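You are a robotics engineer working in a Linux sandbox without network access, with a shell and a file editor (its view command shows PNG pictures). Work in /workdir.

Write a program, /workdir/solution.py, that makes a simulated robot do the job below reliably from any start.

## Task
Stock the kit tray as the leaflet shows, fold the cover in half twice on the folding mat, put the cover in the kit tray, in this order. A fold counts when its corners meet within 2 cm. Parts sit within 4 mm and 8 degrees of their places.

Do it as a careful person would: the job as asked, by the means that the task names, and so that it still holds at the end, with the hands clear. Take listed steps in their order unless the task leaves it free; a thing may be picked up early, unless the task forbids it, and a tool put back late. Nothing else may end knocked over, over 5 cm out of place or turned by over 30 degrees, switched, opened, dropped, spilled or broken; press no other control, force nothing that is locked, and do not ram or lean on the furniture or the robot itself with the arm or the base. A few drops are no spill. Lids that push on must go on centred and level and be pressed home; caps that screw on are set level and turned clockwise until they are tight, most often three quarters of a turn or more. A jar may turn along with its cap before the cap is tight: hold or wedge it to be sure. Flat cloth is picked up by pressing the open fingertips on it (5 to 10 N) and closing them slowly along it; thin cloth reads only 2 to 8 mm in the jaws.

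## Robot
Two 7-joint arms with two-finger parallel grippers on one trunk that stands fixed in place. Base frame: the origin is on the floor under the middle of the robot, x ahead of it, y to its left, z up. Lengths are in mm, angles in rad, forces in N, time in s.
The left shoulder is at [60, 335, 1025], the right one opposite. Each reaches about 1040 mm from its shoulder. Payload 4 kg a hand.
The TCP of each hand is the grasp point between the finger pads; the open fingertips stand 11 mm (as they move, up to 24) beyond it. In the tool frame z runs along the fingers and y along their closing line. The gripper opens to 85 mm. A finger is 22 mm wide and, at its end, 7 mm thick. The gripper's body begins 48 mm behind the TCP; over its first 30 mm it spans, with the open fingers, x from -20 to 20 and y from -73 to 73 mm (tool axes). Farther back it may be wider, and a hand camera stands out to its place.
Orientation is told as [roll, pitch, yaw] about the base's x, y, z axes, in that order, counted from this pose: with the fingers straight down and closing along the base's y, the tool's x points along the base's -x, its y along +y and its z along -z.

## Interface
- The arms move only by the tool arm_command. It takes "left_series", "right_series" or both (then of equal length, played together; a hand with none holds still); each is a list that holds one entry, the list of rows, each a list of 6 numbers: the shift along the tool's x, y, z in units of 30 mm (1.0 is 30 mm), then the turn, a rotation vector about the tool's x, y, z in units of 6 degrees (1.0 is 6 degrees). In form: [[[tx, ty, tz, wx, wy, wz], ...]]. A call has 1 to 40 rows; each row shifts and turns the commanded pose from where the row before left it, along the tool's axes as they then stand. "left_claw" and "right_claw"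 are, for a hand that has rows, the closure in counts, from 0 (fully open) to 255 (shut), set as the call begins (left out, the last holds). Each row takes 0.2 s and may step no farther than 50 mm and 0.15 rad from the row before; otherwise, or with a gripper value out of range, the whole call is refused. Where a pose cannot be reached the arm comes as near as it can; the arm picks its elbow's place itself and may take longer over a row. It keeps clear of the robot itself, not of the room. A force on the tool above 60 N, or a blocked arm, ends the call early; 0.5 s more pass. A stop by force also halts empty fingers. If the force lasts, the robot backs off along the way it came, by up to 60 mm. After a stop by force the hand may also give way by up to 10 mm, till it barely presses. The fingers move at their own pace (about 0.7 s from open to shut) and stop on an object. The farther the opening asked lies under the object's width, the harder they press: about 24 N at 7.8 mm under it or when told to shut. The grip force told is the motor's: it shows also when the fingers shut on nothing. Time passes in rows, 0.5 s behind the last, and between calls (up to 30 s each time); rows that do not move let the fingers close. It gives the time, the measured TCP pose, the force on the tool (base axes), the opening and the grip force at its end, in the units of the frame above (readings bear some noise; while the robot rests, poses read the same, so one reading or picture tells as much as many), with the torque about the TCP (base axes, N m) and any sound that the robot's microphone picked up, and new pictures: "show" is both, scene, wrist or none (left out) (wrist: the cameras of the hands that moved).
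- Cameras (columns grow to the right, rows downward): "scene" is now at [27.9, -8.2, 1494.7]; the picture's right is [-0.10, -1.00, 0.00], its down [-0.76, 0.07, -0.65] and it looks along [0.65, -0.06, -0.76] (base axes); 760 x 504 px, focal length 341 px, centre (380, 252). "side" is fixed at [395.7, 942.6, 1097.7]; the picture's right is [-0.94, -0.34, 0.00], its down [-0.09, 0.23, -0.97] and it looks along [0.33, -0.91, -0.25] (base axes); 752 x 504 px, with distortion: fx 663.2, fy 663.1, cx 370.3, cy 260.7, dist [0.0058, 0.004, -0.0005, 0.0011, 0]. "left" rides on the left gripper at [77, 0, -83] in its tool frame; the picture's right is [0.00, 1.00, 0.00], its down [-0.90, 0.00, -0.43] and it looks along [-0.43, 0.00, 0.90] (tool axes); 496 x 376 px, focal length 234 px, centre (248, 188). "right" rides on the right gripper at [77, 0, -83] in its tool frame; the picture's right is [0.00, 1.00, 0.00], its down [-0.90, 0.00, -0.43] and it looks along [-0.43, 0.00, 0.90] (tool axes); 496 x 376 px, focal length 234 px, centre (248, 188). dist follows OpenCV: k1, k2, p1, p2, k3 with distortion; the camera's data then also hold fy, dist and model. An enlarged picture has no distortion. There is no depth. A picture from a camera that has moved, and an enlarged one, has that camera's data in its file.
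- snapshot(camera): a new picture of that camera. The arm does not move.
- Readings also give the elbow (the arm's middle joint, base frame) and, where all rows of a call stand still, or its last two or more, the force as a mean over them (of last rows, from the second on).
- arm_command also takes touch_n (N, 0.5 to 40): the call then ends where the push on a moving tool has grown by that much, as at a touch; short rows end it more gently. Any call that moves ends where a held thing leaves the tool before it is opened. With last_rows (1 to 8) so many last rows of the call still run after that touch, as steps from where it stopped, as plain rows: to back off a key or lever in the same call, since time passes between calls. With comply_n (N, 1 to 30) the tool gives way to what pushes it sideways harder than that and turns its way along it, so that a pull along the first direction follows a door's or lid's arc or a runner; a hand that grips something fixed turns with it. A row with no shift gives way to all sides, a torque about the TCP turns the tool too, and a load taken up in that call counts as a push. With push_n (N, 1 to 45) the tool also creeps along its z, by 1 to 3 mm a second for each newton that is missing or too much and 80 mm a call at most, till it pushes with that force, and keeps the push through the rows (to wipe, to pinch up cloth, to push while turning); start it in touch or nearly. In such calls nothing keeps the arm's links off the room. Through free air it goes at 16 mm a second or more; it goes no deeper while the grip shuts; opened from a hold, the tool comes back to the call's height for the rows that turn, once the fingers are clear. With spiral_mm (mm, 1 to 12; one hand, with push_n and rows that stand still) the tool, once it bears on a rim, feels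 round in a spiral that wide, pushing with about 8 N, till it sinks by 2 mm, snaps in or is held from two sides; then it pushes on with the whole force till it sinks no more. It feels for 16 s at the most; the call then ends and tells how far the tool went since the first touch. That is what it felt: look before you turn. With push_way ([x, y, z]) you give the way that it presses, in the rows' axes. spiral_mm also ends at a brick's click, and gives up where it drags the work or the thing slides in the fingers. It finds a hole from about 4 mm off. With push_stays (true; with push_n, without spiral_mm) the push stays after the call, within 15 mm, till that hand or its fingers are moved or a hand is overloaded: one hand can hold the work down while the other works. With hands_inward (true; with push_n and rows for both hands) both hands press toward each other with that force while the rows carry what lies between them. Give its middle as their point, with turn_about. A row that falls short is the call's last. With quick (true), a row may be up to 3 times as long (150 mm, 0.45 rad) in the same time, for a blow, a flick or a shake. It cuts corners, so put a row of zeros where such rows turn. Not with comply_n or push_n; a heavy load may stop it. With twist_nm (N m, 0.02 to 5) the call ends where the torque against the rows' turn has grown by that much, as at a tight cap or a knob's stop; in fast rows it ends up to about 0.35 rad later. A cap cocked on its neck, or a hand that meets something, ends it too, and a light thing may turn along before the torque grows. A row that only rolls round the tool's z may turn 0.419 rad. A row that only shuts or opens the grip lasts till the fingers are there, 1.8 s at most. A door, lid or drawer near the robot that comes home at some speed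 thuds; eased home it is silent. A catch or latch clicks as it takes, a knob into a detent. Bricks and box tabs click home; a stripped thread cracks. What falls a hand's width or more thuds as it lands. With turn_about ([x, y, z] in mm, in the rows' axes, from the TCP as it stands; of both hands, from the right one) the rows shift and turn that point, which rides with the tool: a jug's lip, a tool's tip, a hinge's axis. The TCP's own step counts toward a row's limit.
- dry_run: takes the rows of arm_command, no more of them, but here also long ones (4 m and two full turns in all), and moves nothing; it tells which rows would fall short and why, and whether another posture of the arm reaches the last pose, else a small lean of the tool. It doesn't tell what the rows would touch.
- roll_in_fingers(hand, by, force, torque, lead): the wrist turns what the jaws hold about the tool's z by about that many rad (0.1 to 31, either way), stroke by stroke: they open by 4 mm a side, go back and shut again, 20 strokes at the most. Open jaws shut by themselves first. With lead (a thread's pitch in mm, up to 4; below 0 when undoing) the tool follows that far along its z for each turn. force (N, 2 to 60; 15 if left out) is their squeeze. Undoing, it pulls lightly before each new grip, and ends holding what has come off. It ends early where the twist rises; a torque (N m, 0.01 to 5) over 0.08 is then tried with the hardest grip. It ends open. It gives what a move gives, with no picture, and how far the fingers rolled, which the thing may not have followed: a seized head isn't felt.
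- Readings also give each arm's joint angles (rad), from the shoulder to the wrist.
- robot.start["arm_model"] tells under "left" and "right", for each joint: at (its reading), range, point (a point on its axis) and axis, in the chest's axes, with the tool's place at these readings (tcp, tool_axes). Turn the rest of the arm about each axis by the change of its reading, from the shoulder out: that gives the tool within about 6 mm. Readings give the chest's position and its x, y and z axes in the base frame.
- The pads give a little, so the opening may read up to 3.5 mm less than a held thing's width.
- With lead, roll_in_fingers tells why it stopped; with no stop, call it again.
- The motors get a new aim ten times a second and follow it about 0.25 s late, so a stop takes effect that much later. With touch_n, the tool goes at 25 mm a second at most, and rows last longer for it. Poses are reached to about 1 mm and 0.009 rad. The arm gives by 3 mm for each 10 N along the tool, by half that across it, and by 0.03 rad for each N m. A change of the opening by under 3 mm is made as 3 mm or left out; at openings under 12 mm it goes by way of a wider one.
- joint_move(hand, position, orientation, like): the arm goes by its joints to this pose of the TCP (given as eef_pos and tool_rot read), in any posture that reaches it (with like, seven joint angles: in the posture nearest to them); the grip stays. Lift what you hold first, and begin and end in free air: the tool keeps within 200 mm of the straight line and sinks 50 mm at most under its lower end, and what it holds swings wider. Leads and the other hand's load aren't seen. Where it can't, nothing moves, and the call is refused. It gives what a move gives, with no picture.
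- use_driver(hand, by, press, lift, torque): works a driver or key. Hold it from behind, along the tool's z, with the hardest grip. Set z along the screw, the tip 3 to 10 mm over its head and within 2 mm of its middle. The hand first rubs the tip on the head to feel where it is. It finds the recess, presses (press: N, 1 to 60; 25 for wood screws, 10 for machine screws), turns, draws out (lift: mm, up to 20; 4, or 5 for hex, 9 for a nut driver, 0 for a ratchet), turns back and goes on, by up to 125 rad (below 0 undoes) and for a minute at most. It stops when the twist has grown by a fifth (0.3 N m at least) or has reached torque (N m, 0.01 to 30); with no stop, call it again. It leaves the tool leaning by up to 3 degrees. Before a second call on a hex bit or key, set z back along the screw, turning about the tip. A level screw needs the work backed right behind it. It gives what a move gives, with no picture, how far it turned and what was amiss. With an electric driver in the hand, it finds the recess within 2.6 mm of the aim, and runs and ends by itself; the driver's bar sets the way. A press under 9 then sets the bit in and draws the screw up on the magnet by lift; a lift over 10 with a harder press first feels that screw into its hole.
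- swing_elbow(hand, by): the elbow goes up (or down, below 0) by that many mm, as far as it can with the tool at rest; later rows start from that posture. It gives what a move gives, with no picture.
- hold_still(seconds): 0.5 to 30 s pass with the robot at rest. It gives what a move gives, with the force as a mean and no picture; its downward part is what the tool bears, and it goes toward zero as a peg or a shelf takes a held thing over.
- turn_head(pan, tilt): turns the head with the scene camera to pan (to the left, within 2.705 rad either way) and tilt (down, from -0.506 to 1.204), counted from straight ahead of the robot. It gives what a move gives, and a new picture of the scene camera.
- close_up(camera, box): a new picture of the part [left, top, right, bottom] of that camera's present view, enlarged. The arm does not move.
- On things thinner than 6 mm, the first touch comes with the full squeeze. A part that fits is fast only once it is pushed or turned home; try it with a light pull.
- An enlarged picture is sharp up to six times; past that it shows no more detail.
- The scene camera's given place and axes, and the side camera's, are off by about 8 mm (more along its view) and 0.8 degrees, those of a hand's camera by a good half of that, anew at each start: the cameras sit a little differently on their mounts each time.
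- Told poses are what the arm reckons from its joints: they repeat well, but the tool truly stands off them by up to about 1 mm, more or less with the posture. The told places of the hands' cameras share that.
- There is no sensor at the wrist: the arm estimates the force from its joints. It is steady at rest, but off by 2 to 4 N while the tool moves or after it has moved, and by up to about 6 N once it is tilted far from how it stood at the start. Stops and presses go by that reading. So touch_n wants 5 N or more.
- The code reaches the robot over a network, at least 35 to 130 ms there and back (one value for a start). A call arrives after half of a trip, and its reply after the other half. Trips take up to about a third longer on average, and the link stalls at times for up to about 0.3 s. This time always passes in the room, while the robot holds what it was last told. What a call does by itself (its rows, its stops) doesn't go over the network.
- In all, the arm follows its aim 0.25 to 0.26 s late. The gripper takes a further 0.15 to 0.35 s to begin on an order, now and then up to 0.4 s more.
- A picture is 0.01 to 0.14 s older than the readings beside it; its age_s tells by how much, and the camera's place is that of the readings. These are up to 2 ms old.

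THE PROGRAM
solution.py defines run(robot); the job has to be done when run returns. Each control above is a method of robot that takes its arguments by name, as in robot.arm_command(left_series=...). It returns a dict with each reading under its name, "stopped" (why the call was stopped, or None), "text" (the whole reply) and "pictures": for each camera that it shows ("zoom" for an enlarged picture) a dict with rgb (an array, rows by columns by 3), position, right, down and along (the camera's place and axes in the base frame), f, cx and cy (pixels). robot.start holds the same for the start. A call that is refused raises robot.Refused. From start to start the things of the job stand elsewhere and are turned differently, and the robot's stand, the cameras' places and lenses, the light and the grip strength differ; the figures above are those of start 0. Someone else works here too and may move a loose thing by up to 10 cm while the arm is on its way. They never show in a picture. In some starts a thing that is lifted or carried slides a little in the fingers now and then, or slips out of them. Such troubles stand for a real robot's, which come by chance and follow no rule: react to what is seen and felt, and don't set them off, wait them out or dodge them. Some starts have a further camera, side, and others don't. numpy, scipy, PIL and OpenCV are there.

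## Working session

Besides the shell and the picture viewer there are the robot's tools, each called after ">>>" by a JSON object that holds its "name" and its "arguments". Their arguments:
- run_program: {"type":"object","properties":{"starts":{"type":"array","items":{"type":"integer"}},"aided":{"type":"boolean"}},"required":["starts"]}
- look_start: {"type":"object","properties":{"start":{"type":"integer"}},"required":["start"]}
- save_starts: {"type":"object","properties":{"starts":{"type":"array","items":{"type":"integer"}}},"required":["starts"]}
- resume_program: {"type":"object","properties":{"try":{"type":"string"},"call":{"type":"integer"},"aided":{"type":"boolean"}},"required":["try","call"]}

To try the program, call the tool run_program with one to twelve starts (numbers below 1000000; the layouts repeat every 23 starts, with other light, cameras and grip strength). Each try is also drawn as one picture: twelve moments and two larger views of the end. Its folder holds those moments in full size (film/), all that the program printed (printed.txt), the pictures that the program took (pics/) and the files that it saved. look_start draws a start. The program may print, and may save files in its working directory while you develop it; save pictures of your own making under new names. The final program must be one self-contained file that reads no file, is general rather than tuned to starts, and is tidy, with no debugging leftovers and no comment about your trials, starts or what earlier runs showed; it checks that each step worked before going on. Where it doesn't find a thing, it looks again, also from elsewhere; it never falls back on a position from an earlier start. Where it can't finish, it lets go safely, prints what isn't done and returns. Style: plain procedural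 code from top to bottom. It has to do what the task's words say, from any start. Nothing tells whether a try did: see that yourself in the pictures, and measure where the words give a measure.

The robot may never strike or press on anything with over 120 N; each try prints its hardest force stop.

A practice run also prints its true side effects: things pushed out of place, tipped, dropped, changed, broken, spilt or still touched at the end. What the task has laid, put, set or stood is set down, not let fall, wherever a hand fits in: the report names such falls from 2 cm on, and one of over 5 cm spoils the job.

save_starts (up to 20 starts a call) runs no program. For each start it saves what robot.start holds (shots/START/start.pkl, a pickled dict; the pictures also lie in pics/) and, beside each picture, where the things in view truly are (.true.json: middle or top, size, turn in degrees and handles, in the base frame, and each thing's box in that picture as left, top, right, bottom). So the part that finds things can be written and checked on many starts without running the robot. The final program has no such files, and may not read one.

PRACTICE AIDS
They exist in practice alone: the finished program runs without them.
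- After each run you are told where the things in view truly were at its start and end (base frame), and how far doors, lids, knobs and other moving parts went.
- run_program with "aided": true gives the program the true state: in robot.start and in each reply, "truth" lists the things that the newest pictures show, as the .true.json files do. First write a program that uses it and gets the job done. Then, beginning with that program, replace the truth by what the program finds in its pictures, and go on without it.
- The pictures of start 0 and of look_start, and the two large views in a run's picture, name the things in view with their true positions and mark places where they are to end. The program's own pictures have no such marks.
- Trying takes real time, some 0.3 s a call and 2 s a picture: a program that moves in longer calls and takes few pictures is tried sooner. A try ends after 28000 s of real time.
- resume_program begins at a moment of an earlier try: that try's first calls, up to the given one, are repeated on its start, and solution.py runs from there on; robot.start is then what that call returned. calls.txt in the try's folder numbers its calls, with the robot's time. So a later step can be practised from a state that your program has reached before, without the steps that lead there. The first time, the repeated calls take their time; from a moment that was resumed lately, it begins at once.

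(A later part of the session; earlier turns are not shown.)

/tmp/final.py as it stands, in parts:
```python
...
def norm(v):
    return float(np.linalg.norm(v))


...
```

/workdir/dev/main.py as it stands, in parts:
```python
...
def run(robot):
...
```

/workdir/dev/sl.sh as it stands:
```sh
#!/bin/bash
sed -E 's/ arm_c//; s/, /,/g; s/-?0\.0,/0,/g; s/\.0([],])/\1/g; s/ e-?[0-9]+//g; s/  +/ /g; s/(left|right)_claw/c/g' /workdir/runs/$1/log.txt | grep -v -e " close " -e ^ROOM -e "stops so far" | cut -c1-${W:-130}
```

```bash
cd /workdir; cat > dev/t_along.py <<'EOF'
import sys,glob,re,numpy as np
def pts(l): return np.array(eval(re.search(r'\[\[.*?\]\]',l).group(0)),float)
rows=[]
for pat in sys.argv[1:]:
  for d in sorted(glob.glob('/workdir/runs/%s*'%pat)):
    try: L=open(d+'/log.txt').read().split('\n')
    except OSError: continue
    e=None
    for l in L:
        if l.startswith('C flat'):
            o=pts(l); c=o.mean(0)
            idx=[int(np.argmax((o-c)[:,:2]@w)) for w in ((-1,-1),(1,-1),(1,1),(-1,1))]
            e=dict(run=d[14:].replace('_start','/'),face='acw' if (idx[1]-idx[0])%4==1 else 'cw ',idx=idx,flat=o[idx],al=[],w=[]); rows.append(e)
        if e is None: continue
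        if 'strip' not in e:
            if l.startswith('C along'): e['al'].append([float(v) for v in re.findall(r'\[(.*?)\]',l)[-1].split()])
            m=re.search(r'(left|right)_claw=255.*\|(.) (\[.*?\]) r(\[.*?\]) F(\[.*?\]) w(\S+)',l)
            if m: e['w'].append((m.group(2),float(m.group(6)),eval(m.group(3)),eval(m.group(4))))
        if l.startswith('C strip'): e['strip']=pts(l)[idx]
        if l.startswith('C halves'): e['halves']=l[9:]
out=[]
for e in rows:
    if 'strip' not in e or len(e['al'])<2: continue
    s=e['strip']; run=lambda p:p[0]-max(0,741-p[2])
    if np.linalg.norm(s[0]-s[1])>80: continue
    for k,(h,F,N) in enumerate((('l',2,3),('r',1,0))):
        a=e['al'][k]; w=[x for x in e['w'] if x[0]==h]
        if not w: continue
        d=run(s[F])-run(s[N])
        out.append((h,d,a[1]-a[0],len(w),w[-1][1]))
        print(e['run'],e['face'],h,'len %.0f mid %+.0f'%(a[1]-a[0],sum(a)/2),'n%d w%.1f'%(len(w),w[-1][1]),'flat z N%d F%d'%(e['flat'][N,2]-743,e['flat'][F,2]-743),'side %d'%np.linalg.norm(e['flat'][N]-e['flat'][F]),'rot',w[-1][3][:2],'F-N %+d'%d,'zN %d zF %d'%(s[N,2]-743,s[F,2]-743),e.get('halves',''))
EOF
python dev/t_along.py 050 051 052 053 | sort -k3,3 -k5,5n | awk '{print}' | cut -c1-140
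```

```text
050/93 cw  l len 347 mid +4 n2 w5.9 flat z N0 F0 side 344 rot [0.01, 0.0] F-N -5 zN -6 zF -9 
053/135 cw  l len 347 mid -2 n1 w2.4 flat z N8 F18 side 331 rot [-0.0, -0.01] F-N -27 zN 9 zF -31 [3, 18]
052/120 cw  l len 350 mid +3 n1 w2.4 flat z N0 F0 side 343 rot [-0.0, 0.0] F-N -17 zN -3 zF -11 
053/125 cw  l len 350 mid +6 n1 w2.9 flat z N0 F1 side 354 rot [-0.01, -0.0] F-N -4 zN -12 zF -16 [7, 4]
051/105 cw  l len 352 mid +0 n1 w2.8 flat z N0 F14 side 343 rot [-0.0, -0.0] F-N +3 zN -15 zF -17 
052/114 cw  l len 352 mid +4 n1 w2.3 flat z N0 F0 side 357 rot [-0.01, -0.0] F-N -2 zN -8 zF -10 
050/99 cw  l len 353 mid +4 n1 w2.6 flat z N6 F2 side 354 rot [-0.01, -0.0] F-N -3 zN -1 zF -13 
050/90 cw  l len 354 mid +0 n1 w2.7 flat z N1 F14 side 344 rot [-0.01, -0.0] F-N +3 zN -5 zF -16 
051/104 cw  l len 354 mid +1 n1 w2.4 flat z N0 F14 side 345 rot [0.01, 0.0] F-N +1 zN -14 zF -15 
051/110 cw  l len 354 mid +2 n1 w2.9 flat z N0 F14 side 339 rot [-0.0, 0.0] F-N -3 zN -5 zF -17 
053/134 cw  l len 354 mid +2 n1 w2.3 flat z N1 F14 side 343 rot [-0.01, 0.0] F-N -2 zN -10 zF -13 [4, 2]
053/135 cw  l len 354 mid +2 n1 w2.7 flat z N6 F6 side 350 rot [-0.0, 0.0] F-N -6 zN -2 zF -14 [3, 3]
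053/131 cw  l len 355 mid +4 n1 w2.7 flat z N1 F15 side 342 rot [0.01, -0.0] F-N +4 zN -15 zF -16 [4, 1]
050/95 cw  l len 356 mid +2 n1 w2.0 flat z N9 F1 side 350 rot [-0.01, -0.0] F-N -1 zN -4 zF -9 
051/108 cw  l len 356 mid +8 n1 w3.2 flat z N8 F2 side 355 rot [-0.01, 0.0] F-N -7 zN 8 zF -12 
052/121 cw  l len 356 mid +1 n1 w2.1 flat z N3 F13 side 347 rot [0.0, 0.0] F-N +0 zN 0 zF -10 
053/125 cw  l len 356 mid +6 n1 w2.3 flat z N8 F0 side 348 rot [-0.01, -0.01] F-N -2 zN 5 zF -7 [4, 4]
051/105 cw  l len 357 mid -2 n1 w2.4 flat z N0 F10 side 352 rot [-0.01, 0.0] F-N +3 zN -10 zF -10 
051/106 cw  l len 357 mid +2 n1 w3.1 flat z N0 F12 side 346 rot [0.01, 0.0] F-N +0 zN -14 zF -17 
052/115 cw  l len 357 mid +7 n1 w2.4 flat z N7 F3 side 349 rot [-0.0, -0.0] F-N -7 zN 2 zF -13 
052/119 cw  l len 357 mid +2 n1 w2.9 flat z N8 F12 side 349 rot [0.01, 0.0] F-N -3 zN 8 zF -16 
053/130 cw  l len 357 mid +2 n1 w2.9 flat z N10 F5 side 346 rot [-0.01, 0.0] F-N -7 zN 4 zF -14 [3, 4]
053/133 cw  l len 357 mid +1 n1 w2.4 flat z N11 F12 side 346 rot [-0.0, 0.0] F-N -2 zN 11 zF -12 [4, 3]
050/96 cw  l len 358 mid +0 n1 w2.1 flat z N8 F14 side 345 rot [-0.01, -0.01] F-N -4 zN 7 zF -15 
050/98 cw  l len 358 mid +8 n1 w2.4 flat z N2 F13 side 348 rot [0.01, 0.0] F-N -1 zN -2 zF -14 
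051/102 cw  l len 358 mid +5 n1 w2.8 flat z N0 F15 side 345 rot [-0.0, -0.0] F-N +5 zN -14 zF -17 
051/107 cw  l len 358 mid +2 n1 w2.8 flat z N1 F6 side 352 rot [-0.0, -0.0] F-N -6 zN -2 zF -16 
051/107 cw  l len 358 mid +4 n1 w2.8 flat z N1 F13 side 345 rot [-0.01, -0.0] F-N +0 zN -9 zF -17 
053/130 cw  l len 358 mid +1 n1 w3.2 flat z N7 F4 side 353 rot [-0.01, -0.0] F-N -6 zN -5 zF -13 [4, 3]
051/106 cw  l len 359 mid +2 n1 w2.5 flat z N10 F13 side 348 rot [0.0, -0.0] F-N -2 zN 7 zF -14 
053/127 cw  l len 359 mid +2 n1 w3.0 flat z N0 F14 side 347 rot [-0.01, -0.0] F-N +2 zN -6 zF -17 [5, 4]
050/97 cw  l len 360 mid +0 n1 w2.4 flat z N0 F3 side 352 rot [-0.01, -0.0] F-N +2 zN -6 zF -5 
050/99 cw  r len 348 mid +3 n1 w2.0 flat z N0 F1 side 340 rot [0.0, -0.23] F-N -34 zN -1 zF -19 
053/135 cw  r len 349 mid -0 n1 w2.1 flat z N-2 F14 side 338 rot [-0.0, -0.16] F-N +1 zN -10 zF -15 [3, 3]
053/135 cw  r len 352 mid +3 n1 w2.4 flat z N-2 F13 side 339 rot [0.01, -0.16] F-N +17 zN -6 zF -2 [3, 18]
050/93 cw  r len 353 mid +0 n1 w2.4 flat z N4 F15 side 339 rot [0.01, 0.0] F-N +0 zN 1 zF -11 
051/105 cw  r len 354 mid +1 n1 w3.2 flat z N0 F14 side 342 rot [-0.0, 0.0] F-N -1 zN -9 zF -17 
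053/125 cw  r len 354 mid +5 n1 w2.3 flat z N-1 F3 side 354 rot [-0.0, -0.24] F-N -6 zN -4 zF -16 [7, 4]
053/130 cw  r len 354 mid +7 n1 w2.9 flat z N-2 F14 side 342 rot [0.0, -0.08] F-N +9 zN -9 zF -13 [4, 3]
051/104 cw  r len 355 mid +2 n1 w3.2 flat z N1 F14 side 345 rot [0.01, 0.14] F-N -1 zN -5 zF -17 
052/114 cw  r len 355 mid +7 n1 w2.3 flat z N3 F5 side 349 rot [-0.01, -0.18] F-N +0 zN -3 zF -10 
053/130 cw  r len 355 mid +2 n1 w2.9 flat z N0 F9 side 331 rot [-0.0, -0.06] F-N +3 zN -6 zF -12 [3, 4]
050/90 cw  r len 356 mid +7 n1 w2.0 flat z N9 F1 side 344 rot [-0.0, -0.4] F-N +4 zN 7 zF 4 
050/96 cw  r len 356 mid +7 n1 w2.5 flat z N0 F10 side 343 rot [0.0, -0.1] F-N +7 zN -8 zF -4 
051/107 cw  r len 356 mid +4 n1 w2.4 flat z N-2 F18 side 342 rot [-0.01, -0.0] F-N -13 zN 0 zF -5 
051/108 cw  r len 356 mid +4 n1 w4.8 flat z N0 F19 side 342 rot [-0.01, -0.0] F-N +1 zN -7 zF -17 
051/110 cw  r len 356 mid +2 n1 w2.4 flat z N4 F4 side 353 rot [-0.0, 0.0] F-N +5 zN 1 zF -1 
052/120 cw  r len 356 mid +7 n1 w2.4 flat z N0 F17 side 339 rot [-0.01, -0.0] F-N -7 zN -1 zF -7 
053/125 cw  r len 356 mid +3 n1 w2.3 flat z N-2 F10 side 342 rot [-0.0, -0.18] F-N +3 zN -6 zF -13 [4, 4]
053/131 cw  r len 356 mid +4 n1 w2.7 flat z N0 F19 side 346 rot [0.01, 0.0] F-N -3 zN -3 zF -16 [4, 1]
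053/134 cw  r len 356 mid +4 n1 w2.3 flat z N0 F13 side 335 rot [0.0, -0.02] F-N +8 zN -11 zF -17 [4, 2]
051/106 cw  r len 357 mid +2 n1 w4.7 flat z N0 F4 side 350 rot [0.0, 0.0] F-N +8 zN 2 zF 2 
051/107 cw  r len 357 mid +3 n1 w2.8 flat z N5 F17 side 345 rot [-0.0, -0.02] F-N +1 zN 3 zF -9 
052/115 cw  r len 357 mid +6 n1 w2.4 flat z N0 F17 side 348 rot [-0.01, -0.0] F-N +5 zN -9 zF -13 
050/97 cw  r len 358 mid +8 n1 w2.1 flat z N-2 F0 side 352 rot [-0.01, -0.21] F-N +3 zN -5 zF -5 
050/98 cw  r len 358 mid +7 n1 w3.6 flat z N5 F1 side 355 rot [0.01, 0.0] F-N +5 zN 2 zF -5 
051/102 cw  r len 358 mid +4 n1 w3.2 flat z N-2 F2 side 351 rot [-0.01, -0.18] F-N +5 zN 2 zF 2 
051/106 cw  r len 358 mid +1 n1 w2.8 flat z N0 F4 side 351 rot [-0.0, -0.0] F-N +2 zN -9 zF -10 
053/127 cw  r len 358 mid +8 n1 w1.9 flat z N-2 F0 side 347 rot [-0.01, -0.22] F-N -2 zN -8 zF -9 [5, 4]
051/105 cw  r len 359 mid +2 n1 w2.8 flat z N8 F0 side 343 rot [0.0, -0.06] F-N +3 zN 8 zF 0 
052/121 cw  r len 359 mid +8 n1 w2.3 flat z N5 F10 side 346 rot [0.0, 0.0] F-N +7 zN 7 zF 4 
050/95 cw  r len 360 mid +4 n1 w2.8 flat z N2 F14 side 348 rot [-0.0, -0.02] F-N +2 zN -8 zF -8 
052/119 cw  r len 360 mid +3 n1 w2.9 flat z N0 F0 side 354 rot [-0.0, -0.0] F-N -1 zN -11 zF -12 
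053/133 cw  r len 360 mid +6 n1 w2.9 flat z N4 F0 side 342 rot [-0.0, -0.08] F-N +1 zN 2 zF -2 [4, 3]
053/131 acw l len 342 mid -2 n1 w2.4 flat z N0 F19 side 334 rot [0.0, 0.0] F-N -23 zN -2 zF -19 [14, 5]
053/131 acw l len 346 mid +7 n1 w1.9 flat z N0 F3 side 342 rot [0.0, 0.0] F-N -38 zN -1 zF -33 [4, 26]
053/136 acw l len 347 mid -2 n1 w2.0 flat z N0 F0 side 350 rot [0.01, 0.01] F-N -1 zN -12 zF -13 [4, 3]
051/105 acw l len 348 mid +8 n1 w4.4 flat z N5 F14 side 328 rot [0.0, 0.01] F-N +2 zN 1 zF -16 
050/62 acw l len 349 mid +2 n1 w1.6 flat z N0 F0 side 340 rot [0.0, 0.0] F-N -27 zN -8 zF -40 
053/125 acw l len 350 mid +0 n1 w2.3 flat z N3 F2 side 346 rot [0.01, 0.0] F-N +3 zN 2 zF -4 [5, 4]
053/128 acw l len 350 mid +4 n1 w2.9 flat z N0 F0 side 354 rot [-0.01, -0.01] F-N -6 zN -4 zF -6 [6, 6]
053/131 acw l len 350 mid -2 n1 w3.5 flat z N0 F16 side 343 rot [0.01, 0.0] F-N -27 zN -3 zF -30 [3, 15]
052/116 acw l len 352 mid +5 n1 w2.4 flat z N7 F13 side 341 rot [0.01, 0.0] F-N +2 zN -3 zF -15 
052/117 acw l len 352 mid -0 n1 w2.7 flat z N7 F6 side 354 rot [-0.01, -0.0] F-N -2 zN -5 zF -11 
053/136 acw l len 352 mid +0 n1 w3.9 flat z N0 F9 side 351 rot [0.0, 0.0] F-N +0 zN -8 zF -9 [3, 3]
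053/129 acw l len 353 mid +2 n1 w3.6 flat z N0 F14 side 346 rot [-0.0, -0.0] F-N +0 zN -1 zF -13 [2, 3]
050/62 acw l len 354 mid -2 n1 w2.8 flat z N0 F2 side 351 rot [0.01, 0.0] F-N -14 zN -1 zF -8 
051/108 acw l len 354 mid +0 n1 w2.8 flat z N6 F5 side 350 rot [0.01, 0.0] F-N -15 zN 6 zF -9 
051/111 acw l len 354 mid +2 n1 w2.0 flat z N0 F0 side 354 rot [-0.01, -0.01] F-N +0 zN -8 zF -9 
053/128 acw l len 354 mid +4 n1 w2.9 flat z N0 F0 side 354 rot [0.0, 0.0] F-N -4 zN -6 zF -9 [4, 4]
052/113 acw l len 355 mid -0 n1 w2.9 flat z N0 F7 side 355 rot [0.01, 0.0] F-N +2 zN -13 zF -13 
053/131 acw l len 355 mid -2 n1 w3.2 flat z N0 F15 side 348 rot [0.0, -0.0] F-N -21 zN -3 zF -24 [3, 13]
050/91 acw l len 356 mid +2 n1 w3.6 flat z N0 F12 side 343 rot [-0.0, -0.01] F-N +2 zN -6 zF -15 
050/94 acw l len 356 mid +5 n1 w3.2 flat z N0 F11 side 343 rot [-0.0, 0.0] F-N +3 zN -6 zF -15 
051/103 acw l len 356 mid +5 n1 w2.8 flat z N0 F17 side 347 rot [-0.0, 0.0] F-N +1 zN -10 zF -18 
051/110 acw l len 356 mid +2 n1 w2.4 flat z N0 F15 side 341 rot [0.01, 0.01] F-N +2 zN -9 zF -10 
052/123 acw l len 356 mid +2 n1 w2.6 flat z N1 F13 side 336 rot [-0.01, -0.0] F-N +1 zN -3 zF -17 
052/124 acw l len 356 mid -0 n1 w2.4 flat z N0 F15 side 343 rot [0.0, 0.0] F-N +1 zN -8 zF -14 
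053/125 acw l len 356 mid +0 n1 w2.9 flat z N3 F15 side 326 rot [0.01, -0.0] F-N -2 zN 2 zF -17 [5, 5]
053/131 acw l len 356 mid -1 n1 w2.7 flat z N0 F14 side 348 rot [0.01, -0.0] F-N -6 zN -6 zF -17 [3, 3]
050/79 acw l len 357 mid +4 n1 w2.0 flat z N5 F0 side 356 rot [-0.01, -0.0] F-N -2 zN -2 zF -9 
051/109 acw l len 357 mid +3 n1 w2.7 flat z N0 F14 side 343 rot [0.01, -0.0] F-N -1 zN -13 zF -17 
051/102 acw l len 358 mid +2 n1 w2.8 flat z N1 F14 side 350 rot [0.0, 0.0] F-N +3 zN -7 zF -17 
051/107 acw l len 358 mid +6 n1 w2.8 flat z N0 F13 side 348 rot [-0.01, -0.0] F-N +4 zN -15 zF -17 
052/118 acw l len 358 mid +4 n1 w2.4 flat z N0 F0 side 354 rot [-0.01, -0.0] F-N +0 zN -8 zF -8 
053/125 acw l len 358 mid +3 n1 w2.3 flat z N5 F0 side 336 rot [0.01, 0.0] F-N +10 zN 22 zF 10 [9, 10]
050/92 acw l len 360 mid +7 n1 w2.9 flat z N0 F5 side 356 rot [-0.01, -0.0] F-N -2 zN -6 zF -10 
052/112 acw l len 360 mid +6 n1 w2.4 flat z N0 F0 side 356 rot [-0.01, -0.0] F-N +1 zN -5 zF -6 
053/131 acw l len 360 mid +3 n1 w2.7 flat z N1 F3 side 356 rot [0.0, 0.0] F-N -3 zN -5 zF -11 [4, 3]
053/136 acw l len 360 mid +3 n1 w2.7 flat z N0 F0 side 355 rot [0.01, -0.0] F-N +0 zN -12 zF -13 [3, 4]
052/117 acw r len 343 mid -2 n1 w2.4 flat z N10 F17 side 330 rot [-0.01, -0.08] F-N -6 zN 9 zF -17 
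052/113 acw r len 345 mid -0 n1 w2.1 flat z N-2 F10 side 324 rot [-0.0, 0.18] F-N -30 zN 1 zF -17 
053/136 acw r len 347 mid -4 n1 w5.1 flat z N-2 F12 side 337 rot [-0.0, 0.2] F-N +8 zN -6 zF -3 [3, 3]
050/62 acw r len 348 mid +2 n1 w1.6 flat z N0 F11 side 344 rot [-0.0, 0.0] F-N -37 zN -2 zF -34 
052/112 acw r len 348 mid +2 n1 w2.0 flat z N-2 F12 side 333 rot [-0.0, -0.26] F-N -1 zN -13 zF -17 
050/91 acw r len 350 mid +0 n1 w2.3 flat z N6 F16 side 335 rot [-0.0, -0.2] F-N +4 zN 0 zF -5 
050/92 acw r len 350 mid +6 n1 w2.3 flat z N-1 F14 side 341 rot [-0.01, 0.0] F-N +5 zN -12 zF -19 
051/103 acw r len 350 mid +0 n1 w2.8 flat z N0 F15 side 340 rot [-0.01, -0.02] F-N -4 zN -12 zF -16 
053/125 acw r len 350 mid -4 n1 w2.3 flat z N3 F14 side 331 rot [0.0, 0.22] F-N -9 zN 2 zF -17 [5, 5]
053/128 acw r len 350 mid +6 n1 w2.4 flat z N1 F0 side 348 rot [-0.0, -0.0] F-N +1 zN -6 zF -9 [6, 6]
053/136 acw r len 350 mid +2 n1 w2.0 flat z N-2 F14 side 335 rot [0.0, 0.2] F-N +0 zN -5 zF -6 [3, 4]
051/105 acw r len 351 mid +6 n1 w2.8 flat z N8 F8 side 349 rot [0.0, 0.02] F-N -3 zN -1 zF -10 
052/123 acw r len 351 mid +0 n1 w1.6 flat z N0 F15 side 335 rot [0.0, -0.2] F-N -11 zN -7 zF -23 
053/125 acw r len 352 mid -2 n1 w2.3 flat z N-2 F11 side 344 rot [-0.0, 0.2] F-N +6 zN -6 zF -2 [5, 4]
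050/79 acw r len 354 mid +3 n1 w2.3 flat z N-2 F12 side 341 rot [0.0, -0.18] F-N -2 zN -4 zF -6 
050/94 acw r len 354 mid +3 n1 w2.8 flat z N17 F14 side 335 rot [-0.01, -0.02] F-N -1 zN 11 zF -19 
051/110 acw r len 354 mid +4 n1 w2.4 flat z N9 F3 side 346 rot [0.01, 0.0] F-N -9 zN 3 zF -12 
052/118 acw r len 354 mid +6 n1 w2.4 flat z N2 F13 side 344 rot [-0.0, -0.04] F-N +4 zN -5 zF -5 
053/128 acw r len 354 mid +5 n1 w4.5 flat z N2 F4 side 351 rot [0.01, 0.0] F-N +6 zN -3 zF -4 [4, 4]
053/129 acw r len 354 mid +4 n1 w2.4 flat z N0 F17 side 343 rot [-0.0, -0.0] F-N +7 zN -6 zF -5 [2, 3]
051/108 acw r len 355 mid +2 n1 w2.8 flat z N0 F14 side 341 rot [0.0, 0.0] F-N +0 zN -11 zF -18 
053/131 acw r len 355 mid +3 n1 w2.7 flat z N-1 F6 side 350 rot [0.01, 0.0] F-N +1 zN -13 zF -13 [4, 3]
050/62 acw r len 356 mid +5 n1 w2.4 flat z N0 F0 side 348 rot [0.01, 0.0] F-N +4 zN -3 zF -2 
051/107 acw r len 356 mid -2 n1 w2.8 flat z N0 F17 side 341 rot [0.0, -0.06] F-N +0 zN -14 zF -15 
051/111 acw r len 356 mid +2 n1 w3.2 flat z N1 F14 side 338 rot [-0.01, -0.12] F-N -7 zN -1 zF -17 
053/131 acw r len 356 mid +2 n1 w2.4 flat z N0 F9 side 350 rot [0.0, 0.0] F-N +1 zN -13 zF -17 [3, 15]
053/131 acw r len 356 mid +3 n1 w2.7 flat z N0 F9 side 348 rot [0.0, 0.0] F-N +2 zN -13 zF -17 [3, 3]
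053/131 acw r len 356 mid +3 n1 w3.5 flat z N0 F8 side 350 rot [0.01, -0.0] F-N +3 zN -13 zF -15 [3, 13]
053/136 acw r len 356 mid +1 n1 w5.5 flat z N-2 F15 side 338 rot [0.0, 0.21] F-N +7 zN -8 zF -5 [4, 3]
051/102 acw r len 358 mid +8 n1 w3.2 flat z N-2 F1 side 353 rot [-0.0, 0.08] F-N +1 zN -4 zF -10 
051/109 acw r len 358 mid +6 n1 w1.9 flat z N-1 F0 side 353 rot [0.0, 0.06] F-N -1 zN -7 zF -9 
052/124 acw r len 358 mid +8 n1 w2.4 flat z N-2 F-2 side 353 rot [0.0, 0.03] F-N -1 zN -5 zF -4 
053/131 acw r len 358 mid +3 n1 w2.4 flat z N0 F7 side 352 rot [0.0, 0.0] F-N -10 zN -10 zF -19 [14, 5]
053/131 acw r len 359 mid +6 n1 w2.4 flat z N-2 F0 side 356 rot [0.01, 0.0] F-N +6 zN -13 zF -9 [4, 26]
052/116 acw r len 360 mid +1 n1 w2.4 flat z N17 F16 side 341 rot [0.0, -0.0] F-N -5 zN 17 zF -12 
053/125 acw r len 360 mid +3 n1 w3.2 flat z N-2 F5 side 356 rot [-0.0, 0.18] F-N +4 zN -9 zF -7 [9, 10]
```

```bash
cd /workdir; W=190 dev/sl.sh 053_start132 | head -150
```

```text
 cover [[742,239,743],[683,116,743],[686,157,806],[566,273,743]] 0.22 812.0
#2 4.9 14 c=0 c=0 |l [643.8,394.5,1016] r[0,0,1.6] F[1.2,0.1,-0.1] w85.2 |r [574,-180.1,1035.1] r[0,0,-1.57] F[-0.3,-0.6,1.2] w85.2
#5 8.8 16 c=0 c=0 |l [583.5,363.3,1026.6] r[-0.03,0.35,3.1] F[0.6,-0.2,-0.5] w85.2 |r [507.5,-439.8,1037.1] r[0,0.3,3.14] F[1,1.8,0] w85.2
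#8 11.0 7 c=0 c=0 |l [564.1,444.2,905.4] r[-0.05,0.19,3.09] F[0.5,-0.3,-0.2] w85.2 |r [575.3,-290.3,906.2] r[0,0.26,3.14] F[-0.2,-0.5,0.7] w85.2
#11 14.7 15 c=0 c=0 |l [644.9,243.9,1016.2] r[0,0,-1.68] F[0.5,0.7,-0.2] w85.2 |r [574,-339.7,1025.4] r[0,0,1.68] F[1.2,0.7,0.7] w85.2
#14 18.7 16 c=0 c=0 |l [428.8,599.7,998.4] r[0,0,-3.14] F[0.8,1.4,0.1] w85.2 |r [509.7,-139.6,1036.1] r[0,0.3,-3.14] F[1,-0.5,1.2] w85.2
== spool 108.0 0.0 0
plan ('spool',array([702.,-98., 0.])) [-2.36 0. 37. 55. ]
#17 25.9 11 c=0 |r [694,-335.6,900.5] r[0,0.3,-2.3] F[-0.8,-0.5,0.6] w85.2
tray [ 777.63 -297.89 0. ] [ 778.17 -297.8 0. ]
#19 28.4 9 c=90 |r [701.2,-97.6,871.5] r[0,0,-2.36] F[0.7,-0.1,0.4] w55.2
spot [702.88 -96.21 0. ]
#21 29.7 3 |r [702.4,-96.6,837] r[0,0,-2.35] F[0.3,-1.5,1] w55.2
spot [702.88 -96.44 0. ]
#23 32.0 4 touch_n=8 |r [702.9,-96.3,799.8] r[0,0,-2.36] F[1.2,0.3,3.4] w55.2
#24 33.8 4 c=255 |r [703,-96.3,800.2] r[0,0,-2.36] F[0.9,0.2,2.9] w38.1
 inhand [-0.49 0.55 27.2 ] [703,-97,773] tilt 0
 inhand [-0.49 0.55 27.2 ] [703,-97,773] tilt 0
hold [-0.19 0. -6.64] level [-0.01 -0.26 -6.64] scale 1.000 squeeze 1.000 [6.25 6.27]
#27 36.1 8 |r [660.5,-190.3,858.3] r[0,0,-2.3] F[2.2,0.9,0.4] w37.5
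 inhand [ 0.5 0.04 27.3 ] [661,-190,831] tilt 0
 inhand [ 0.5 0.04 27.3 ] [661,-190,831] tilt 0
hold [-0.01 -0.26 -6.64] level [ 0.33 -0.33 -6.64] scale 1.000 squeeze 1.002 [6.25 6.29]
 inhand [-0.16 -0.71 27.3 ] [660,-190,831] tilt 0
rim 17 0.6864233382632108
#31 37.3 2 |r [660.5,-190.7,853.4] r[0,0,-2.3] F[0.8,0.2,0.3] w37.5
 inhand [-0.17 -0.73 32.3 ] [660,-190,826] tilt 0
#32 40.6 12 touch_n=7 |r [659.6,-189.9,804.1] r[0,0,-2.3] F[1.4,-0.5,2.4] w37.5
 ! stopped in row 12 (right hand): the force on the tool changed by as much as was asked; the commanded pose now lies on the row's line,as far along as the tool got
seated [-0.52 0.44 -0.1 0. -0. 0. ]
#33 42.1 3 c=123 |r [659.6,-189.9,804.1] r[0,0,-2.3] F[1.7,-0.3,2.2] w43.5
 inhand [-0.47 -0.33 27.1 ] [659,-190,777] tilt 0
#34 43.3 3 |r [659.5,-190,881.1] r[0,0,-2.3] F[0.9,0.1,0.8] w43.5
#35 45.7 9 c=0 |r [601,-189.5,910.5] r[0.01,0.1,-3.14] F[1.4,0.3,-0.5] w85.2
C sits spool 0.0 1.0 (array([-1.12,-0.04]),array([5.95,5.9 ]))
== coil 36.0 0.0 0
plan ('coil',array([552.,-56., 0.])) [-2.36 0. 50. 68. ]
#37 48.2 9 c=0 |r [688.7,-330.5,900.3] r[0,0.3,-2.46] F[0,2.5,0] w85.2
tray [ 778.17 -297.8 0. ] [ 778.14 -298. 0. ]
#39 51.2 11 c=51 |r [551,-55.4,841.1] r[0,0,-2.35] F[0.2,0.2,0.8] w68.4
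spot [552.12 -56.24 0. ]
#41 52.6 4 |r [551.5,-57.1,791.6] r[0,0,-2.36] F[-0.6,0.3,2.6] w68.4
spot [552.03 -56.3 0. ]
#43 54.1 3 touch_n=8 |r [552.1,-56,770.7] r[0,0,-2.35] F[0.2,0.5,3] w68.4
#44 55.9 4 c=255 |r [552.4,-55.8,771.5] r[0,0,-2.35] F[1.1,0.1,3.8] w51.6
 inhand [-0.46 -0.05 19.5 ] [552,-56,752] tilt 0
 inhand [-0.46 -0.05 19.5 ] [552,-56,752] tilt 0
hold [-0.63 0.13 6.66] level [-0.02 -0.7 6.66] scale 1.000 squeeze 1.000 [6.23 6.27]
#47 59.2 13 |r [660.1,-263,850.2] r[0,0,-2.45] F[0,1.2,0.6] w51.6
 inhand [-0.04 -0.14 19.2 ] [660,-263,831] tilt 1
 inhand [-0.04 -0.14 19.2 ] [660,-263,831] tilt 1
hold [-0.02 -0.7 6.66] level [-0.26 -0.56 6.66] scale 0.994 squeeze 1.000 [6.27 6.31]
 inhand [-0.04 -0.14 19.2 ] [660,-263,831] tilt 1
rim 46 -0.07118704303643142
#51 60.6 3 |r [660.8,-262,825.8] r[0,0,-2.45] F[2,-0.3,2.2] w51.6
 inhand [ 1.42 -0.38 44.2 ] [661,-262,806] tilt 1
#52 62.3 12 touch_n=7 |r [660.8,-261.7,796.6] r[0,0,-2.44] F[1.1,-0.5,2.1] w40.8
 ! stopped in row 7 (right hand): the held thing left the tool; the commanded pose is now the measured one
 inhand [ 0.29 -0.15 69.8 ] [661,-262,756] tilt 0
#53 79.4 3 push_n=10 spiral_mm=5 |r [650.2,-262.2,795.3] r[0.01,0.01,-2.5] F[5.6,-7.7,10.7] w9.9
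 ! the right tool went since the first touch: [-10.4,-0.6,-1.4]
 inhand [-8.43 -5.1 40.61] [651,-263,756] tilt 0
seated [-10.49 0.09 19.8 -0.05 0.01 -0. ]
#54 80.4 2 |r [650.2,-262.1,795.3] r[0.01,0.01,-2.5] F[5.6,-7.7,10.8] w9.9
 inhand [-0.11 0.77 39.31] [651,-263,756] tilt 0
#55 81.7 3 |r [646.8,-258.1,883.7] r[-0.02,0,-2.5] F[0.5,0.6,-5.1] w11.7
#56 84.3 10 c=0 |r [502.5,-446.9,1040.8] r[0.01,0.31,-3.14] F[1.6,2,1.8] w84.9
#58 86.2 6 c=0 |r [503.6,-297,1041.3] r[0,0.3,-3.14] F[0.6,0.5,2.2] w84.9
#60 88.2 7 c=0 |r [502.7,-128.7,1040.3] r[0,0.3,-3.14] F[1.5,0.5,1.3] w84.9
#62 90.5 8 c=0 |r [647.7,-298.2,1042.4] r[0,0.3,-3.14] F[0.7,1.3,0.6] w84.9
fallen fit 4 [0.44 1.28]
#64 93.7 7 c=0 |r [508.1,-267.1,910.3] r[0.01,0.3,-3.14] F[3.4,1,2] w84.9
#66 95.3 5 c=0 |r [597.8,-313.1,910.4] r[0,0.09,3.14] F[0.5,1,1.8] w84.9
#68 97.0 5 c=0 |r [598.9,-221.5,910.8] r[0,0.1,3.14] F[0.3,0.3,1.5] w84.9
#70 98.4 4 c=0 |r [637.9,-267.4,910.4] r[0,-0.1,3.14] F[0.7,0.9,1.4] w84.9
fallen fit 4 [0.35 0.69]
fallen coil (array([ 618.33,-266.66, 797.17]),array([0.23,0.52,0.82])) [([617,-267,789],-28,7),([617,-513,752],-151,0)]
rescue plan (np.float64(-2.601972607412176),(array([ 619.88,-263.08, 803.78, -1.98, -0.12, -0.28]),68,50,np.float64(0.3031844154913564))) 16.24686575822948
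#72 102.3 14 c=51 |r [619.5,-263.3,873.6] r[0,-0.3,-1.98] F[1,-1,2.9] w68.1
#73 106.0 9 touch_n=7 |r [620.3,-263.4,809.3] r[0,-0.3,-1.98] F[-0.3,0.2,5.4] w68.4
 ! stopped in row 9 (right hand): the force on the tool changed by as much as was asked; the commanded pose now lies on the row's line,as far along as the tool got
#74 108.3 4 c=255 |r [623.7,-263.2,817.5] r[-0.01,-0.29,-1.98] F[4.5,-0.2,11.7] w33.6
#75 111.3 3 c=124 |r [625,-264,820.5] r[-0.01,-0.28,-1.98] F[1.2,-1.3,1.5] w43.5
#76 112.5 3 |r [619.7,-261.3,898.5] r[0,-0.3,-1.98] F[0.3,-1.4,-0.3] w43.5
#77 116.1 15 c=0 |r [463.6,-440.9,1041.1] r[0,0.31,3.14] F[1.1,1.8,-0.2] w85.2
#79 117.9 6 c=0 |r [466.3,-292.7,1041.5] r[0,0.3,3.13] F[2,-0.5,0.1] w85.2
#81 120.0 7 c=0 |r [467,-121.1,1039.6] r[0,0.3,3.13] F[1.1,-0.7,1.4] w85.2
#83 122.2 8 c=0 |r [611.2,-293.1,1042.1] r[0,0.3,3.14] F[0.2,1.1,1] w85.2
fallen fit 4 [0.39 0.99]
#85 125.3 7 c=0 |r [504.7,-264.5,910.7] r[0,0.3,3.14] F[1.5,2,-0.3] w85.2
#87 126.9 5 c=0 |r [594.9,-310.2,910.5] r[0,0.1,-3.14] F[0.7,0.4,1] w85.2
#89 128.6 5 c=0 |r [595.5,-219.9,911.5] r[0,0.1,-3.14] F[-0.2,0.2,1.5] w85.2
#91 130.0 4 c=0 |r [635.8,-264.7,911.4] r[-0.01,-0.1,-3.14] F[-0.7,-0.6,2.2] w85.2
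fallen fit 4 [0.36 0.69]
fallen coil (array([ 615.47,-264.13, 796.73]),array([0.14,0.53,0.84])) [([615,-265,788],-30,7),([617,-513,752],-151,0)]
rescue plan (np.float64(-2.2302389171992534),(array([ 615.47,-264.13, 803.92, -1.84, -0. , -0. ]),68,50,np.float64(0.5764058438043507))) 17.73410449056925
#93 134.0 14 c=51 |r [615.8,-263.7,873.8] r[0,0,-1.84] F[0.4,0.9,0.2] w68.4
#94 137.5 9 touch_n=7 |r [615.7,-263,810.8] r[0,0,-1.84] F[-0.4,-0.2,2] w68.4
 ! stopped in row 9 (right hand): the force on the tool changed by as much as was asked; the commanded pose now lies on the row's line,as far along as the tool got
#95 139.3 4 c=255 |r [615.6,-263.7,811.5] r[0,0,-1.84] F[-0.6,0.2,3.4] w50.4
#96 141.0 swing hand=right by=300 |r [615.8,-263.8,811.6] r[0,0,-1.84] F[-0.1,1,3.8] w50.4
 ! right hand out of reach,approached as far as the arm can: row 1
#97 142.9 9 |r [585.8,-297.3,875.4] r[0.03,0.14,-1.9] F[0.4,0.9,-0.1] w2.4
 ! stopped in row 6 (right hand): the held thing left the tool; the commanded pose is now the measured one
#98 144.8 3 c=51 |r [585.8,-297.5,875.8] r[0.03,0.14,-1.9] F[0.8,1.2,-0.5] w68.4
#99 145.8 2 |r [585.6,-297.4,910.8] r[0.03,0.14,-1.9] F[0.6,-0.4,0.8] w68.4
#100 149.2 14 c=0 |r [447.6,-439.6,1040.5] r[0,0.3,3.13] F[1.6,1.6,1.2] w85.2
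#102 151.2 6 c=0 |r [450.2,-289.3,1041.3] r[0,0.3,3.13] F[1,-0.6,1.3] w85.2
#104 153.2 7 c=0 |r [452.3,-119.5,1040.6] r[0,0.3,3.13] F[0.4,0.5,-0.3] w85.2
#106 155.5 8 c=0 |r [594.4,-293.2,1040.9] r[0,0.3,3.13] F[0.1,1.4,1] w85.2
fallen fit 4 [0.35 1.04]
#108 158.4 6 c=0 |r [492.5,-271.1,911.1] r[0,0.3,-3.14] F[1.5,1.5,1.7] w85.2
#110 160.1 5 c=0 |r [582,-317.6,910.5] r[0,0.1,3.14] F[0.8,1,0.2] w85.2
#112 161.7 5 c=0 |r [582.3,-225.6,910.5] r[0,0.1,3.14] F[0.9,-0.6,0.3] w85.2
#114 163.2 4 c=0 |r [622.4,-272.1,911.5] r[0,-0.1,3.14] F[0.7,-0.7,-0.1] w85.2
fallen fit 4 [0.33 0.64]
fallen coil (array([ 601.82,-271. , 800.17]),array([-0.34, 0.01, 0.94])) [([601,-272,790],-35,7),([617,-513,752],-151,0)]
rescue plan (np.float64(-3.588320562699053),(array([ 597.93,-270.86, 806.77, -3.18, 0.3 , -0.01]),68,50,np.float64(-0.04763959305682458))) 11.679007343860064
#116 165.8 7 c=51 |r [597.1,-271.1,876.3] r[0,0.3,3.11] F[1.1,0.8,1.7] w68.4
#117 169.2 9 touch_n=7 |r [598.2,-271.5,806.7] r[0,0.3,3.11] F[1.2,1.3,4.2] w68.4
#118 170.9 4 c=255 |r [597.7,-271,806.6] r[0,0.3,3.11] F[-0.5,2.3,1.1] w51.6
#119 174.4 14 |r [482.8,-274.4,778.8] r[0,-0.04,-3.14] F[0.7,-0.1,0.9] w51.3
#120 175.6 9 touch_n=6 |r [482.7,-274.4,777.3] r[0,-0.05,-3.14] F[1.9,-0.9,2.9] w51.3
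 ! stopped in row 3 (right hand): the force on the tool changed by as much as was asked; the commanded pose now lies on the row's line,as far along as the tool got
#121 177.1 3 c=71 |r [482.7,-274.4,777.3] r[0,-0.05,-3.14] F[2,-0.8,2.7] w61.2
 ! heard: thud
#122 178.7 4 |r [482.7,-274.3,911.9] r[0,-0.05,-3.14] F[1,0.4,0.1] w61.2
#123 180.8 8 c=0 |r [430.2,-442.8,1041.2] r[0,0.3,3.11] F[1.6,0.8,2.8] w85.2
#125 182.7 6 c=0 |r [432.3,-293.3,1040.7] r[0,0.3,3.11] F[0.9,-0.5,0.3] w85.2
#127 184.7 7 c=0 |r [439.5,-123.3,1041.2] r[0,0.29,3.11] F[0.9,0.3,1] w85.2
#129 187.0 8 c=0 |r [578.8,-298,1040.3] r[0,0.3,3.11] F[-0.2,1.7,1.4] w85.2
== coil 36.0 0.0 1
plan ('coil',array([ 618.,-512., 0.])) [-2.36 0. 50. 68. ]
#131 190.1 9 c=0 |r [617,-329.4,900.8] r[0,0.3,-2.5] F[0.4,0.9,0.7] w85.2
tray [ 706.98 -301.28 -0.02] [ 697.35 -297.09 -0.03]
#133 192.0 swing hand=right by=300 |r [617,-329.6,901.1] r[0,0.3,-2.5] F[-0.1,1.5,0.6] w85.2
 ! right hand out of reach,approached as far as the arm can: row 1
#134 194.2 8 c=51 |r [618.8,-512,840.9] r[0,0,-2.35] F[0.2,0.7,1.1] w68.1
spot [ 617.39 -513.25 0. ]
#136 195.6 4 |r [616.5,-512.8,792.2] r[0,0,-2.35] F[2.5,0.9,1.8] w68.1
spot [ 617.25 -513. 0. ]
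#138 197.1 3 touch_n=8 |r [617.6,-513.1,771.2] r[0,0,-2.36] F[0.1,-0.1,1.3] w68.1
#139 198.9 4 c=255 |r [617.7,-513.5,771.3] r[0,0,-2.36] F[-1.2,-0.1,2.4] w51.9
 inhand [ 0.6 -0.24 19.3 ] [618,-513,752] tilt 0
 inhand [ 0.6 -0.24 19.3 ] [618,-513,752] tilt 0
hold [ 0.05 -0.7 6.46] level [ 0.04 -0.29 6.46] scale 1.000 squeeze 1.000 [6.24 6.27]
#142 202.5 14 |r [581.4,-258.3,851.3] r[-0.01,0,-2.48] F[2.5,-0.9,2.6] w51.9
 inhand [-0.17 -0.35 19.3 ] [581,-258,832] tilt 1
 inhand [-0.17 -0.35 19.3 ] [581,-258,832] tilt 1
hold [ 0.04 -0.29 6.46] level [-0.12 -0.28 6.46] scale 0.993 squeeze 0.996 [6.28 6.29]
```

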